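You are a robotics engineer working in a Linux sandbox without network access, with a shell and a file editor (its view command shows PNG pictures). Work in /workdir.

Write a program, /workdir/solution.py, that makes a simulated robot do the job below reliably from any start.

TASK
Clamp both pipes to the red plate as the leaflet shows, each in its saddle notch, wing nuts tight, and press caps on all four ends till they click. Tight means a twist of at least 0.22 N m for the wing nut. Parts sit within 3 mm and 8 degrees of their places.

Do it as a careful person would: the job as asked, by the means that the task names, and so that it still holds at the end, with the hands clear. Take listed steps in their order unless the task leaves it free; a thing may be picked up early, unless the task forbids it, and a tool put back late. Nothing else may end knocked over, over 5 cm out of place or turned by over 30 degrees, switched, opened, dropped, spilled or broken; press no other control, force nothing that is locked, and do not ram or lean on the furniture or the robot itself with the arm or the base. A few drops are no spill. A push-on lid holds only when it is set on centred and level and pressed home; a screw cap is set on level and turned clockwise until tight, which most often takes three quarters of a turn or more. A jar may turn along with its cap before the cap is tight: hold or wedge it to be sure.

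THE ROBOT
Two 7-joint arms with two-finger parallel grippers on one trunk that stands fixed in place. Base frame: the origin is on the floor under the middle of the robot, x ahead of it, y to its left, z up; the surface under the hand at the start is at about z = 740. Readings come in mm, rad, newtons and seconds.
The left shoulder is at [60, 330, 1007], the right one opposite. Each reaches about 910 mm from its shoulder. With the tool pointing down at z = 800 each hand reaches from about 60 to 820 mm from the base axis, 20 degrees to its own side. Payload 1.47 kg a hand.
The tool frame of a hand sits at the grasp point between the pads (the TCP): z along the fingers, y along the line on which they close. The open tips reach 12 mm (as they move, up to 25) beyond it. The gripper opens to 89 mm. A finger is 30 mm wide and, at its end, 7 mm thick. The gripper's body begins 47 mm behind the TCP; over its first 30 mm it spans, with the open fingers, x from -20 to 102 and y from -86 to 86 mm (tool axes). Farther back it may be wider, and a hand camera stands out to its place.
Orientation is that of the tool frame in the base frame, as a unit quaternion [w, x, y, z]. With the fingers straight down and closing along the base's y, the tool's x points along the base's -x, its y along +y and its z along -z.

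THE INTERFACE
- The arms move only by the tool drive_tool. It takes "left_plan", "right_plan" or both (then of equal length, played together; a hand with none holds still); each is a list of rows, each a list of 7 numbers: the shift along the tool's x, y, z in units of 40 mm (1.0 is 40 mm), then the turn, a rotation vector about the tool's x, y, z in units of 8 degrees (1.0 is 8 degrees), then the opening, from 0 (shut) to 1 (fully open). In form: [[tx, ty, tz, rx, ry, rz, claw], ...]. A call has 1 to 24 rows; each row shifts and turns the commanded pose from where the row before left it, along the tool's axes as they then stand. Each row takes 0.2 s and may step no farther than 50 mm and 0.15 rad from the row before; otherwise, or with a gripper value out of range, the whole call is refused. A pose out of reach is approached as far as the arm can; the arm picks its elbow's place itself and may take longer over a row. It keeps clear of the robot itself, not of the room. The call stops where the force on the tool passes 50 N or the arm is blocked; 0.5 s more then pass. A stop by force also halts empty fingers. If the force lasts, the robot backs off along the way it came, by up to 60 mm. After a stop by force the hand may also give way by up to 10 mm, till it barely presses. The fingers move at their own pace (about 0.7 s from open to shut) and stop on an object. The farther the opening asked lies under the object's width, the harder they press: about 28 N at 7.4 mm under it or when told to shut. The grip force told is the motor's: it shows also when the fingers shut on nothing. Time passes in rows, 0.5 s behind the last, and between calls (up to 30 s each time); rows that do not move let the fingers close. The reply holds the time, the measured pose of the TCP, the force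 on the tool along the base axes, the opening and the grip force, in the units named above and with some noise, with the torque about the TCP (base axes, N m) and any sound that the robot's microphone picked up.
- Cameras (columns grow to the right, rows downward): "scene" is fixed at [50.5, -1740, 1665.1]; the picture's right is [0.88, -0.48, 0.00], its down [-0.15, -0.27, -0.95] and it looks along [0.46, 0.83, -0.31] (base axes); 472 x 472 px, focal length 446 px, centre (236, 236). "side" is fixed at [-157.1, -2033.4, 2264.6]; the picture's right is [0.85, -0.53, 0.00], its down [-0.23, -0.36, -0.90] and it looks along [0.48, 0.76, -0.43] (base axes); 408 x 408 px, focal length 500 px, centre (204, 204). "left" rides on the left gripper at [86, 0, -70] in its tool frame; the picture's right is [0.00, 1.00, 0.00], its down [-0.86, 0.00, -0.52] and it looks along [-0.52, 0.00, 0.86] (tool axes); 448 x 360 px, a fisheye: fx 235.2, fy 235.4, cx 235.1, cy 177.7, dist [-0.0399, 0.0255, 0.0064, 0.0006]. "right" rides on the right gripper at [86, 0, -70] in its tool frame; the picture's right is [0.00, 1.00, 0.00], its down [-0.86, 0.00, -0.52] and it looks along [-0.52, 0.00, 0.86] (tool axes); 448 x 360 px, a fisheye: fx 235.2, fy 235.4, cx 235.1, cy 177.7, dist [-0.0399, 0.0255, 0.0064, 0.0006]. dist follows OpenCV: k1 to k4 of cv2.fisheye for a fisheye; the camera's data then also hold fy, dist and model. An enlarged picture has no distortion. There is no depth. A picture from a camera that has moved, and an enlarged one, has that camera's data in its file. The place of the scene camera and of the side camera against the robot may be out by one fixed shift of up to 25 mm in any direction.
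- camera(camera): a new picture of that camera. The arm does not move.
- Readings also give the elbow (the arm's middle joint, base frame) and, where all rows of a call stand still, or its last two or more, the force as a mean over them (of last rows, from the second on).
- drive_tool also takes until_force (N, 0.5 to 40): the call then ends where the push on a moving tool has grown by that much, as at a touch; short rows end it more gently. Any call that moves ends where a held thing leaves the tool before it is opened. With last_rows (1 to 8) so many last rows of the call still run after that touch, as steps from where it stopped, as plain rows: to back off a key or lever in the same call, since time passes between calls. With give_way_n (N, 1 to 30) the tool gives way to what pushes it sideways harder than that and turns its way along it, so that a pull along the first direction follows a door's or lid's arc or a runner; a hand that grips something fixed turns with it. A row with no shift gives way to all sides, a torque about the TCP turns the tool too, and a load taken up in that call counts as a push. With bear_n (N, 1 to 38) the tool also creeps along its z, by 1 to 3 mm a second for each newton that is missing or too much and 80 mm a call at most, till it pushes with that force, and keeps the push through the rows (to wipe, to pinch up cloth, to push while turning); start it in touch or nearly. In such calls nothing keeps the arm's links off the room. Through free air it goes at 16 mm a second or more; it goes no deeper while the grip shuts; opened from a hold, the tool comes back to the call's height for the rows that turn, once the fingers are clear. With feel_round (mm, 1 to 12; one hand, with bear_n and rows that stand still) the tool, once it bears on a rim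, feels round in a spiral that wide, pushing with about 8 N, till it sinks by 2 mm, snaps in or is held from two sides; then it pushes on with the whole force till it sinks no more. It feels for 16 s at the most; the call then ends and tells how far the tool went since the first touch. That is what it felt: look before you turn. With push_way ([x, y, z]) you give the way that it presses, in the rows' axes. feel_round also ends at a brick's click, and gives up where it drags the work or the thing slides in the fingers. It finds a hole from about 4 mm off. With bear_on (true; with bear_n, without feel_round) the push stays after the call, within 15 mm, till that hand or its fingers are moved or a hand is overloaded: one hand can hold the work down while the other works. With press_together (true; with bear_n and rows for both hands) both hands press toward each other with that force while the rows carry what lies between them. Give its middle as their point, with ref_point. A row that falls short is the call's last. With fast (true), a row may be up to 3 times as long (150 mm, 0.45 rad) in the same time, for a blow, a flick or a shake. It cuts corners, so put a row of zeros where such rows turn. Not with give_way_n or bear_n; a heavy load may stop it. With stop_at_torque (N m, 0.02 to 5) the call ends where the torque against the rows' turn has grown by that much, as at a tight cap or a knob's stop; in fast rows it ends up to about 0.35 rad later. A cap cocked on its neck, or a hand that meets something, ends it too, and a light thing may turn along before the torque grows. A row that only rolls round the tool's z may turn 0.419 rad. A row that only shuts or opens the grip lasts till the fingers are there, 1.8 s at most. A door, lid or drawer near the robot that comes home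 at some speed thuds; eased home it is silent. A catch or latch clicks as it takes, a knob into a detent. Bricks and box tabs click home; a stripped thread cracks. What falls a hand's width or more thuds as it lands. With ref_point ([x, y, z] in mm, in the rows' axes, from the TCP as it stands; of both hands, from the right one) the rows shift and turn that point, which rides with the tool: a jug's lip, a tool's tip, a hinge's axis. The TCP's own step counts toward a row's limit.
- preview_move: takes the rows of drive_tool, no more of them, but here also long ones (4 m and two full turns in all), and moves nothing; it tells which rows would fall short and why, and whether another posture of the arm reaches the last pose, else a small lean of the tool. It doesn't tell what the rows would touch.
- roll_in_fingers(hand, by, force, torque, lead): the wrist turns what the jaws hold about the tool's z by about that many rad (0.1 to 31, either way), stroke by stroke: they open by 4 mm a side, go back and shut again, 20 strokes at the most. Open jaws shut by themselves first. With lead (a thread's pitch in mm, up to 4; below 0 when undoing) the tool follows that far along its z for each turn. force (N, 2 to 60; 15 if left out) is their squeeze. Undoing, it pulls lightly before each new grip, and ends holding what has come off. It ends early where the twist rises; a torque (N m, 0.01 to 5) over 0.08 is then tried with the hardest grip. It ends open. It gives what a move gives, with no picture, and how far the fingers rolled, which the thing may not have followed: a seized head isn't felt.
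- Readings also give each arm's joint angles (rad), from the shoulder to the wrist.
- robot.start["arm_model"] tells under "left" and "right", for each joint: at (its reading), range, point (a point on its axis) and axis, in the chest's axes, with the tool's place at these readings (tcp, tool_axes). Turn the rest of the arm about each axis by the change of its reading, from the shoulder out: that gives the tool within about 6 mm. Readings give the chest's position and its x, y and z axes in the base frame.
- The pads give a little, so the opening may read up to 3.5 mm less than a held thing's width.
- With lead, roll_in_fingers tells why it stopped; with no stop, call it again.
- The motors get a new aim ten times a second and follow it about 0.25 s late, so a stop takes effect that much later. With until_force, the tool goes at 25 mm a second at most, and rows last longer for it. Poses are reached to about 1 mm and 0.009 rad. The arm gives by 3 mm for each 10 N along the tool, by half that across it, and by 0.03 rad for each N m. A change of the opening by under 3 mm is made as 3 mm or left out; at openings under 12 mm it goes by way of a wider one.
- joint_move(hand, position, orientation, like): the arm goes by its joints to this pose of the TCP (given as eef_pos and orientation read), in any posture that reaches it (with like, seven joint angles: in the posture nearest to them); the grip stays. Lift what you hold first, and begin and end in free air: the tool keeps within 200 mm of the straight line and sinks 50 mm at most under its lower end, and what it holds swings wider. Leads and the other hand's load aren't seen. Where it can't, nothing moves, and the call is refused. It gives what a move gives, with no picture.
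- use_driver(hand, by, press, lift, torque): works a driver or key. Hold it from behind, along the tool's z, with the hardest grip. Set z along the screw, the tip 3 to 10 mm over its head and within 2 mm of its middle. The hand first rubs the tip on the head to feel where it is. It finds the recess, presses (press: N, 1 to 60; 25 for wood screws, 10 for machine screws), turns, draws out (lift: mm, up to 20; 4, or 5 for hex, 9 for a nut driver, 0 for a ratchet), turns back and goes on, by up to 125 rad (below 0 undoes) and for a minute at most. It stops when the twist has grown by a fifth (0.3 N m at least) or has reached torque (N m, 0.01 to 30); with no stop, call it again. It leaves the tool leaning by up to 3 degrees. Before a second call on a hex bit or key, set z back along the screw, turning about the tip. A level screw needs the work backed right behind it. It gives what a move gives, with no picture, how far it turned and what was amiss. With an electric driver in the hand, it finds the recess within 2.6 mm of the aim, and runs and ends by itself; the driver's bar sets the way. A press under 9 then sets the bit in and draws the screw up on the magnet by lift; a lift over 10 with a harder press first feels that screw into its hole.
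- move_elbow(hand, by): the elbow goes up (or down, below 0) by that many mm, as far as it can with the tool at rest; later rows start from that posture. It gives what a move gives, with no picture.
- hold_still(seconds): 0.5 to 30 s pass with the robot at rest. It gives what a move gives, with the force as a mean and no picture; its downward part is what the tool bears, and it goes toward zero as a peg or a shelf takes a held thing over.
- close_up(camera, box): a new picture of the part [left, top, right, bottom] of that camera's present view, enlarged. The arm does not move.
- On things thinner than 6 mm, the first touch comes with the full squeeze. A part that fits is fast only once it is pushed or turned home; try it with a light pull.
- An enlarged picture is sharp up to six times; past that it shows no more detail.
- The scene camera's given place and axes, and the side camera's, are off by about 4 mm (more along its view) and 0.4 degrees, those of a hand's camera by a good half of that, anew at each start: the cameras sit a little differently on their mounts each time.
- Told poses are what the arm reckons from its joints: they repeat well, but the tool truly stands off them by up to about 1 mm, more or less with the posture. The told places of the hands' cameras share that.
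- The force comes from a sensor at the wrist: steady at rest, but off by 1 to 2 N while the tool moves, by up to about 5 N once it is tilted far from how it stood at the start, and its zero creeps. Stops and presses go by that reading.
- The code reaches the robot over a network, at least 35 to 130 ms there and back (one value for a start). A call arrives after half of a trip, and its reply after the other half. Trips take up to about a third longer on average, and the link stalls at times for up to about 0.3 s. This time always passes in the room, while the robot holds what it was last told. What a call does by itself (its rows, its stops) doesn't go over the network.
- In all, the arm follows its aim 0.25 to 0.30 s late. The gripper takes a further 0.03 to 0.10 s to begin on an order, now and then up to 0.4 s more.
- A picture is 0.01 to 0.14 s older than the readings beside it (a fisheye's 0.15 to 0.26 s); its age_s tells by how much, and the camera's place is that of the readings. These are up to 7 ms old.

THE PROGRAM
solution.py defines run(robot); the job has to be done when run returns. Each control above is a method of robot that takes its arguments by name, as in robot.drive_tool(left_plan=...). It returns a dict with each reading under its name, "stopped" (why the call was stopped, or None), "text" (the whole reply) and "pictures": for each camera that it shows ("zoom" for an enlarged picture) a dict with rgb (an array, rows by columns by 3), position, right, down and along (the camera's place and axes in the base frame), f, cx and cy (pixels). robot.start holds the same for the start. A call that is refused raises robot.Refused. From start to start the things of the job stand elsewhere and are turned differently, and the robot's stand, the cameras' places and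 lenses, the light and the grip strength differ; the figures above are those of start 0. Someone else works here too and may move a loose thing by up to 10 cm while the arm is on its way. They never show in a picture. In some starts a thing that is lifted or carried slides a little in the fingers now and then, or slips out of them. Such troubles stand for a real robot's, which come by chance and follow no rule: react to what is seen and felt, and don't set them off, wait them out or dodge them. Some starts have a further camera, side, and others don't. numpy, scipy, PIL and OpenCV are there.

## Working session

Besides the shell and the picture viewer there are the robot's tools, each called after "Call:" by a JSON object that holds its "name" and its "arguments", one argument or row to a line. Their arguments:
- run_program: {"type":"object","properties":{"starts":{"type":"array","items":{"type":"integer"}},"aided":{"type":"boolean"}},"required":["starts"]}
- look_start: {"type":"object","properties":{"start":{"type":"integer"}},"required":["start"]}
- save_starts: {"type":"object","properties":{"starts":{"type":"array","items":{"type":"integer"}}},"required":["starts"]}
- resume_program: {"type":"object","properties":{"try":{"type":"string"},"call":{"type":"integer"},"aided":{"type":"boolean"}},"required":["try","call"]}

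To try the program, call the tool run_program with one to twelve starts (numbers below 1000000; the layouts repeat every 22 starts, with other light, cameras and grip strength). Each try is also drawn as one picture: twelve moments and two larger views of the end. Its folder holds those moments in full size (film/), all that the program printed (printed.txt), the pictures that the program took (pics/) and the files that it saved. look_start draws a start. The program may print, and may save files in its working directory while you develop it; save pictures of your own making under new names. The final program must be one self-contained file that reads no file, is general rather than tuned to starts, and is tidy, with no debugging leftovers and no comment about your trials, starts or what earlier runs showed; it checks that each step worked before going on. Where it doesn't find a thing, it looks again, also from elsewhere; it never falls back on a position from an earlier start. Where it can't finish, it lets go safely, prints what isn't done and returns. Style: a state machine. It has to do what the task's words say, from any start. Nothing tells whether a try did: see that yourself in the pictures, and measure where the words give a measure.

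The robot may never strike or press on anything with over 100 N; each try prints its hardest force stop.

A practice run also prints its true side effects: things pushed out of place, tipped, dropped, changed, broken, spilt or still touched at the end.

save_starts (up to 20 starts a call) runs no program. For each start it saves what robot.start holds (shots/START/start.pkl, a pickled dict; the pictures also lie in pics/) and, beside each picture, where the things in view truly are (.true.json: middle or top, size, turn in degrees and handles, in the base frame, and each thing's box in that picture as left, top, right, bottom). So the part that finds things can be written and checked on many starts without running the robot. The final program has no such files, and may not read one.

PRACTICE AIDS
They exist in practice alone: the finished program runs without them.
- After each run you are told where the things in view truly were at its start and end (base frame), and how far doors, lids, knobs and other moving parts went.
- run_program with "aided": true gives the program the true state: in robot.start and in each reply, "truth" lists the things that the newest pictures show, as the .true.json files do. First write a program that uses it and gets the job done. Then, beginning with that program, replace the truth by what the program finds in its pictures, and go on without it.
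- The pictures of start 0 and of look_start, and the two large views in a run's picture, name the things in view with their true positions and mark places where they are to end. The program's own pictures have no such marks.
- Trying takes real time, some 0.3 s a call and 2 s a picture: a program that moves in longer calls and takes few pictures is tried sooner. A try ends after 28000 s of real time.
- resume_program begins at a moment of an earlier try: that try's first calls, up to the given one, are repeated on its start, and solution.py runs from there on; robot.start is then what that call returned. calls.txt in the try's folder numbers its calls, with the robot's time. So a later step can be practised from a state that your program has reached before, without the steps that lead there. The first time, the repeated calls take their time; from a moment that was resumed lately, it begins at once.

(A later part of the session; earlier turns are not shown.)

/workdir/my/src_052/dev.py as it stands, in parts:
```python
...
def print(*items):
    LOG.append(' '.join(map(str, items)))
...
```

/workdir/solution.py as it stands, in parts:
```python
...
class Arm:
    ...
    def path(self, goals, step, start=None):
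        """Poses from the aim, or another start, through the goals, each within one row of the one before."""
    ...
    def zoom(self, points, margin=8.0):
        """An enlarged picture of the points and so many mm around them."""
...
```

Call:
{"name": "run_program", "arguments": {
  "starts": [297,298,299,300,301,302,303,304,305,306,307]
}}

```text
start 297: the program ran to its end; ended at 1180 s after 756 calls; force stops 0; side effects: none; picture: runs/054_start297/film.png
truly, at the start (base frame, mm): 
truly, at the end (base frame, mm): clamp half middle [510.0, -85.0, 777.0], turned -90.0 degrees; clamp half middle [510.0, 85.0, 777.0], turned 90.0 degrees; short pipe middle [504.0, 0.0, 784.0], turned -90.0 degrees; long pipe middle [524.0, 0.0, 784.0], turned -90.0 degrees; clamp half middle [510.0, -85.0, 791.0], turned 90.0 degrees; clamp half middle [510.0, 85.0, 791.0], turned 90.0 degrees; cover plate middle [510.0, 85.0, 800.0], turned 90.0 degrees; cover plate middle [510.0, -85.0, 800.0], turned -90.0 degrees; wing nut middle [510.0, 85.0, 812.0], turned 123.0 degrees; wing nut middle [510.0, -85.0, 812.0], turned -172.0 degrees; pipe cap middle [421.0, 105.0, 784.0], turned -90.0 degrees; pipe cap middle [421.0, 66.0, 783.0], turned -90.0 degrees; pipe cap middle [420.0, -64.0, 783.0], turned -90.0 degrees; pipe cap middle [421.0, -105.0, 784.0], turned -90.0 degrees; parts board middle [405.0, -259.0, 748.0], turned -88.0 degrees; leaflet middle [833.0, 27.0, 873.0], turned -79.0 degrees
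take: the cover plate no longer lies as it was seen

start 298: the program ran to its end; ended at 1020 s after 692 calls; force stops 0; side effects: none; picture: runs/054_start298/film.png
truly, at the start (base frame, mm): 
truly, at the end (base frame, mm): clamp half middle [511.0, -85.0, 777.0], turned 90.0 degrees; clamp half middle [509.0, 85.0, 777.0], turned -90.0 degrees; short pipe middle [504.0, 0.0, 784.0], turned -90.0 degrees; long pipe middle [524.0, 0.0, 784.0], turned -90.0 degrees; clamp half middle [510.0, -85.0, 791.0], turned 90.0 degrees; clamp half middle [509.0, 85.0, 791.0], turned 90.0 degrees; cover plate middle [510.0, 85.0, 800.0], turned 90.0 degrees; cover plate middle [511.0, -85.0, 800.0], turned 90.0 degrees; wing nut middle [510.0, 85.0, 812.0], turned -151.0 degrees; wing nut middle [510.0, -85.0, 812.0], turned -177.0 degrees; pipe cap middle [421.0, 105.0, 784.0], turned -90.0 degrees; pipe cap middle [421.0, 65.0, 783.0], turned -90.0 degrees; pipe cap middle [421.0, -65.0, 783.0], turned -90.0 degrees; pipe cap middle [421.0, -105.0, 784.0], turned -90.0 degrees; parts board middle [384.0, -283.0, 748.0], turned -79.0 degrees; leaflet middle [870.0, -24.0, 873.0], turned -86.0 degrees

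start 299: the program ran to its end; ended at 1067 s after 702 calls; force stops 0; side effects: none; picture: runs/054_start299/film.png
truly, at the start (base frame, mm): 
truly, at the end (base frame, mm): clamp half middle [511.0, -135.0, 777.0], turned 90.0 degrees; clamp half middle [509.0, 35.0, 777.0], turned -90.0 degrees; short pipe middle [504.0, -50.0, 784.0], turned -90.0 degrees; long pipe middle [524.0, -50.0, 784.0], turned -90.0 degrees; clamp half middle [511.0, -135.0, 791.0], turned 90.0 degrees; clamp half middle [511.0, 35.0, 791.0], turned 90.0 degrees; cover plate middle [510.0, 35.0, 800.0], turned 90.0 degrees; cover plate middle [510.0, -135.0, 800.0], turned 90.0 degrees; wing nut middle [510.0, 35.0, 812.0], turned 118.0 degrees; wing nut middle [510.0, -135.0, 812.0], turned 88.0 degrees; pipe cap middle [421.0, 55.0, 784.0], turned -90.0 degrees; pipe cap middle [421.0, 15.0, 783.0], turned -90.0 degrees; pipe cap middle [421.0, -115.0, 783.0], turned -90.0 degrees; pipe cap middle [420.0, -155.0, 784.0], turned -90.0 degrees; parts board middle [406.0, -312.0, 748.0], turned -72.0 degrees; leaflet middle [867.0, -108.0, 873.0], turned -89.0 degrees

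start 300: the program ran to its end; ended at 1148 s after 756 calls; force stops 0; side effects: none; picture: runs/054_start300/film.png
truly, at the start (base frame, mm): 
truly, at the end (base frame, mm): clamp half middle [561.0, -84.0, 777.0], turned -90.0 degrees; clamp half middle [561.0, 86.0, 777.0], turned -90.0 degrees; short pipe middle [554.0, 0.0, 784.0], turned -90.0 degrees; long pipe middle [574.0, 0.0, 784.0], turned -90.0 degrees; clamp half middle [560.0, -85.0, 791.0], turned 90.0 degrees; clamp half middle [561.0, 85.0, 791.0], turned 90.0 degrees; cover plate middle [561.0, -85.0, 800.0], turned -90.0 degrees; cover plate middle [560.0, 85.0, 800.0], turned 90.0 degrees; wing nut middle [560.0, -85.0, 812.0], turned -178.0 degrees; wing nut middle [560.0, 85.0, 812.0], turned 130.0 degrees; pipe cap middle [471.0, 65.0, 783.0], turned -90.0 degrees; pipe cap middle [471.0, 106.0, 784.0], turned -90.0 degrees; pipe cap middle [471.0, -65.0, 783.0], turned -90.0 degrees; pipe cap middle [470.0, -104.0, 784.0], turned -90.0 degrees; parts board middle [480.0, -235.0, 748.0], turned -75.0 degrees; leaflet middle [890.0, -17.0, 873.0], turned -84.0 degrees
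take: the lower saddle no longer lies as it was seen

start 301: the program ran to its end; ended at 1175 s after 772 calls; force stops 0; side effects: none; picture: runs/054_start301/film.png
truly, at the start (base frame, mm): 
truly, at the end (base frame, mm): clamp half middle [560.0, 36.0, 777.0], turned -91.0 degrees; clamp half middle [560.0, -134.0, 777.0], turned -91.0 degrees; short pipe middle [554.0, -49.0, 784.0], turned -90.0 degrees; long pipe middle [574.0, -49.0, 784.0], turned -90.0 degrees; clamp half middle [561.0, 36.0, 791.0], turned 90.0 degrees; clamp half middle [561.0, -134.0, 791.0], turned -90.0 degrees; cover plate middle [561.0, -135.0, 800.0], turned -90.0 degrees; cover plate middle [560.0, 36.0, 800.0], turned -90.0 degrees; wing nut middle [560.0, -135.0, 812.0], turned 178.0 degrees; wing nut middle [560.0, 35.0, 812.0], turned 119.0 degrees; pipe cap middle [471.0, 56.0, 784.0], turned -90.0 degrees; pipe cap middle [471.0, 16.0, 783.0], turned -90.0 degrees; pipe cap middle [470.0, -114.0, 783.0], turned -90.0 degrees; pipe cap middle [470.0, -154.0, 784.0], turned -90.0 degrees; parts board middle [447.0, -315.0, 748.0], turned -90.0 degrees; leaflet middle [843.0, -46.0, 873.0], turned -89.0 degrees

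start 302: the program ran to its end; ended at 1050 s after 714 calls; force stops 0; side effects: none; picture: runs/054_start302/film.png
truly, at the start (base frame, mm): 
truly, at the end (base frame, mm): clamp half middle [510.0, -65.0, 777.0], turned 90.0 degrees; clamp half middle [511.0, -235.0, 777.0], turned 90.0 degrees; short pipe middle [504.0, -150.0, 784.0], turned -90.0 degrees; long pipe middle [524.0, -150.0, 784.0], turned -90.0 degrees; clamp half middle [511.0, -235.0, 791.0], turned -90.0 degrees; clamp half middle [511.0, -65.0, 791.0], turned 90.0 degrees; cover plate middle [510.0, -65.0, 800.0], turned -90.0 degrees; cover plate middle [511.0, -235.0, 800.0], turned 90.0 degrees; wing nut middle [510.0, -65.0, 812.0], turned 177.0 degrees; wing nut middle [510.0, -235.0, 812.0], turned 75.0 degrees; pipe cap middle [420.0, -45.0, 784.0], turned -90.0 degrees; pipe cap middle [420.0, -85.0, 783.0], turned -90.0 degrees; pipe cap middle [421.0, -215.0, 783.0], turned -90.0 degrees; pipe cap middle [421.0, -255.0, 784.0], turned -90.0 degrees; parts board middle [435.0, -495.0, 748.0], turned -99.0 degrees; leaflet middle [852.0, -67.0, 873.0], turned -88.0 degrees
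take: the wing nut no longer lies as it was seen

start 303: the program ran to its end; ended at 1206 s after 765 calls; force stops 0; side effects: none; picture: runs/054_start303/film.png
truly, at the start (base frame, mm): 
truly, at the end (base frame, mm): clamp half middle [561.0, -15.0, 777.0], turned -90.0 degrees; clamp half middle [561.0, -185.0, 777.0], turned -90.0 degrees; short pipe middle [554.0, -100.0, 784.0], turned -90.0 degrees; long pipe middle [574.0, -100.0, 784.0], turned -90.0 degrees; clamp half middle [560.0, -185.0, 791.0], turned -90.0 degrees; clamp half middle [560.0, -15.0, 791.0], turned -90.0 degrees; cover plate middle [560.0, -15.0, 800.0], turned -90.0 degrees; cover plate middle [561.0, -185.0, 800.0], turned 90.0 degrees; wing nut middle [560.0, -185.0, 812.0], turned 176.0 degrees; wing nut middle [560.0, -15.0, 812.0], turned 180.0 degrees; pipe cap middle [471.0, 5.0, 784.0], turned -90.0 degrees; pipe cap middle [470.0, -35.0, 783.0], turned -90.0 degrees; pipe cap middle [471.0, -165.0, 783.0], turned -90.0 degrees; pipe cap middle [471.0, -205.0, 784.0], turned -90.0 degrees; parts board middle [439.0, -404.0, 748.0], turned -87.0 degrees; leaflet middle [923.0, -139.0, 873.0], turned -87.0 degrees
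take: the wing nut no longer lies as it was seen

start 304: the program ran to its end; ended at 1150 s after 750 calls; force stops 0; side effects: none; picture: runs/054_start304/film.png
truly, at the start (base frame, mm): 
truly, at the end (base frame, mm): clamp half middle [510.0, -85.0, 777.0], turned -90.0 degrees; clamp half middle [510.0, 85.0, 777.0], turned 89.0 degrees; short pipe middle [504.0, 0.0, 784.0], turned -90.0 degrees; long pipe middle [524.0, 0.0, 784.0], turned -90.0 degrees; clamp half middle [510.0, -85.0, 791.0], turned 90.0 degrees; clamp half middle [510.0, 85.0, 791.0], turned 90.0 degrees; cover plate middle [511.0, 85.0, 800.0], turned 90.0 degrees; cover plate middle [510.0, -85.0, 800.0], turned -90.0 degrees; wing nut middle [510.0, 85.0, 812.0], turned 123.0 degrees; wing nut middle [510.0, -85.0, 812.0], turned -173.0 degrees; pipe cap middle [421.0, 105.0, 784.0], turned -90.0 degrees; pipe cap middle [420.0, 65.0, 783.0], turned -90.0 degrees; pipe cap middle [421.0, -65.0, 783.0], turned -90.0 degrees; pipe cap middle [420.0, -105.0, 784.0], turned -90.0 degrees; parts board middle [413.0, -301.0, 748.0], turned -82.0 degrees; leaflet middle [849.0, -41.0, 873.0], turned -90.0 degrees

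start 305: the program ran to its end; ended at 1097 s after 724 calls; force stops 0; side effects: none; picture: runs/054_start305/film.png
truly, at the start (base frame, mm): 
truly, at the end (base frame, mm): clamp half middle [511.0, 85.0, 777.0], turned 90.0 degrees; clamp half middle [511.0, -85.0, 777.0], turned -90.0 degrees; short pipe middle [504.0, 0.0, 784.0], turned -90.0 degrees; long pipe middle [524.0, 0.0, 784.0], turned -90.0 degrees; clamp half middle [511.0, -85.0, 791.0], turned 90.0 degrees; clamp half middle [510.0, 85.0, 791.0], turned 90.0 degrees; cover plate middle [510.0, 85.0, 800.0], turned 90.0 degrees; cover plate middle [511.0, -85.0, 800.0], turned 90.0 degrees; wing nut middle [510.0, -85.0, 812.0], turned 6.0 degrees; wing nut middle [510.0, 85.0, 812.0], turned 119.0 degrees; pipe cap middle [421.0, 105.0, 784.0], turned -90.0 degrees; pipe cap middle [421.0, 65.0, 783.0], turned -90.0 degrees; pipe cap middle [420.0, -65.0, 783.0], turned -90.0 degrees; pipe cap middle [421.0, -105.0, 784.0], turned -90.0 degrees; parts board middle [362.0, -302.0, 748.0], turned -88.0 degrees; leaflet middle [807.0, -72.0, 873.0], turned -94.0 degrees

start 306: the program ran to its end; ended at 1116 s after 720 calls; force stops 0; side effects: none; picture: runs/054_start306/film.png
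truly, at the start (base frame, mm): 
truly, at the end (base frame, mm): clamp half middle [561.0, 35.0, 777.0], turned 90.0 degrees; clamp half middle [561.0, -135.0, 777.0], turned -90.0 degrees; short pipe middle [554.0, -50.0, 784.0], turned -90.0 degrees; long pipe middle [574.0, -50.0, 784.0], turned -90.0 degrees; clamp half middle [561.0, -135.0, 791.0], turned -90.0 degrees; clamp half middle [560.0, 35.0, 791.0], turned 90.0 degrees; cover plate middle [561.0, 35.0, 800.0], turned 90.0 degrees; cover plate middle [561.0, -135.0, 800.0], turned 90.0 degrees; wing nut middle [560.0, -135.0, 812.0], turned 178.0 degrees; wing nut middle [560.0, 35.0, 812.0], turned -59.0 degrees; pipe cap middle [471.0, 55.0, 784.0], turned -90.0 degrees; pipe cap middle [471.0, 16.0, 783.0], turned -90.0 degrees; pipe cap middle [470.0, -114.0, 783.0], turned -90.0 degrees; pipe cap middle [470.0, -155.0, 784.0], turned -90.0 degrees; parts board middle [472.0, -320.0, 748.0], turned -72.0 degrees; leaflet middle [915.0, -150.0, 873.0], turned -84.0 degrees

start 307: the program ran to its end; ended at 1106 s after 722 calls; force stops 0; side effects: none; picture: runs/054_start307/film.png
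truly, at the start (base frame, mm): 
truly, at the end (base frame, mm): clamp half middle [610.0, 35.0, 777.0], turned 90.0 degrees; clamp half middle [609.0, -135.0, 777.0], turned -90.0 degrees; short pipe middle [604.0, -50.0, 784.0], turned -91.0 degrees; long pipe middle [624.0, -50.0, 784.0], turned -90.0 degrees; clamp half middle [610.0, -135.0, 791.0], turned 90.0 degrees; clamp half middle [610.0, 35.0, 791.0], turned 90.0 degrees; cover plate middle [611.0, 35.0, 800.0], turned 90.0 degrees; cover plate middle [611.0, -135.0, 800.0], turned 90.0 degrees; wing nut middle [610.0, 35.0, 812.0], turned 123.0 degrees; wing nut middle [610.0, -135.0, 812.0], turned 177.0 degrees; pipe cap middle [520.0, 55.0, 784.0], turned -90.0 degrees; pipe cap middle [521.0, 16.0, 783.0], turned -91.0 degrees; pipe cap middle [519.0, -114.0, 783.0], turned -91.0 degrees; pipe cap middle [521.0, -155.0, 784.0], turned -90.0 degrees; parts board middle [531.0, -371.0, 748.0], turned -77.0 degrees; leaflet middle [922.0, 16.0, 873.0], turned -82.0 degrees
take: the wing nut no longer lies as it was seen
```

```bash
cd /workdir; cmp solution.py my/solution_052.py && cmp solution.py runs/054_start307/solution.py && echo same; for d in runs/054_*; do echo "$d: $(cat $d/printed.txt | tr '\n' '|' | cut -c1-300)"; done; echo "not done lines: $(cat runs/05[234]_*/printed.txt | grep -c 'Not done')"; grep -n "dev_\|open(\|truth\|pickle\|imread\|imwrite" solution.py; head -30 solution.py; python3 - <<'EOF'
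import glob,os,cv2,numpy as np
ims=[]
for d in sorted(glob.glob('/workdir/runs/05[34]_*')):
    p=sorted(glob.glob(d+'/pics/*zoom.png'),key=lambda p:int(os.path.basename(p).split('_')[0]))
    if p:
        im=cv2.resize(cv2.imread(p[-1]),(250,250)); cv2.putText(im,d[-3:],(3,16),0,0.55,(0,255,255),1); ims.append(im)
print(len(ims))
if ims:
    while len(ims)%6: ims.append(ims[0]*0)
    cv2.imwrite('/workdir/my/ends.png',np.vstack([np.hstack(ims[k:k+6]) for k in range(0,len(ims),6)]))
EOF
```

```text
same
runs/054_start297: take: the cover plate no longer lies as it was seen|
runs/054_start298: 
runs/054_start299: 
runs/054_start300: take: the lower saddle no longer lies as it was seen|
runs/054_start301: 
runs/054_start302: take: the wing nut no longer lies as it was seen|
runs/054_start303: take: the wing nut no longer lies as it was seen|
runs/054_start304: 
runs/054_start305: 
runs/054_start306: 
runs/054_start307: take: the wing nut no longer lies as it was seen|
not done lines: 0
"""Clamp two U-pipes to the red plate and cap their ends.

Lengths are in mm, angles in rad, and poses are 4 x 4 matrices in the base frame.
Parts are spotted by colour in the pictures of the hand cameras and measured by
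fitting their outlines. A state machine takes the leaflet's steps in order and
checks each one before it goes on.
"""
import contextlib
import itertools
from collections import namedtuple

import cv2
import numpy as np
from scipy import fft, ndimage
from scipy.optimize import least_squares
from scipy.spatial import ConvexHull, cKDTree
from scipy.spatial.transform import Rotation

DEG = np.pi / 180


class Trouble(Exception):
    """A step did not go as planned; the message says what was noticed."""


# ---------------------------------------------------------------- poses

def shift(x=0.0, y=0.0, z=0.0):
    pose = np.eye(4)
    pose[:3, 3] = x, y, z
22
```

View /workdir/my/ends.png

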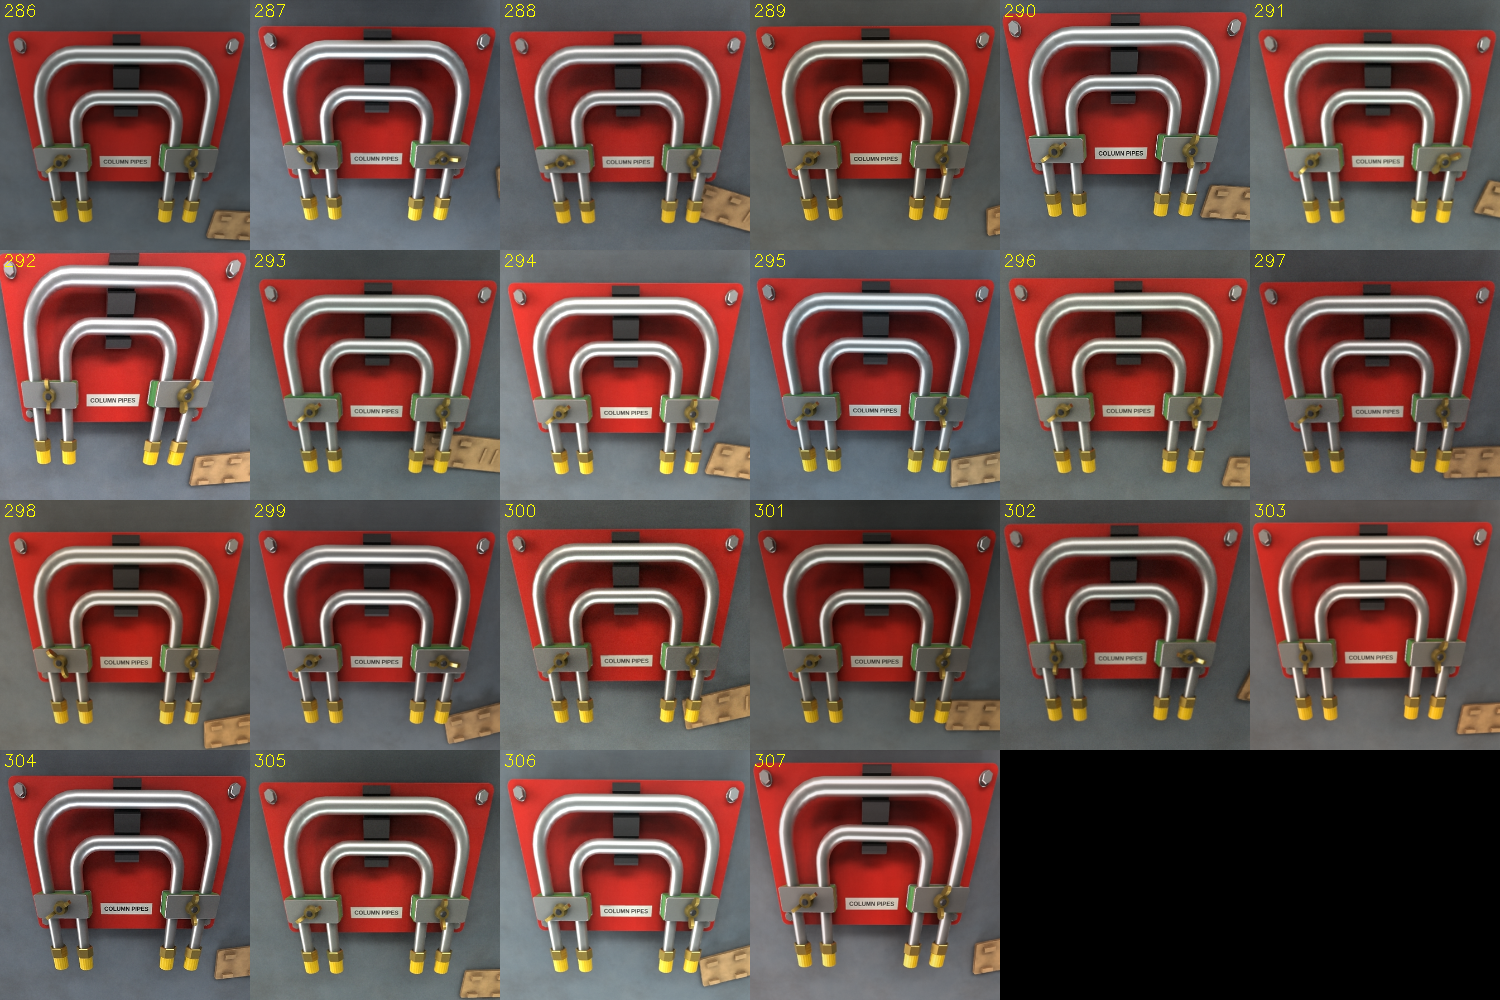

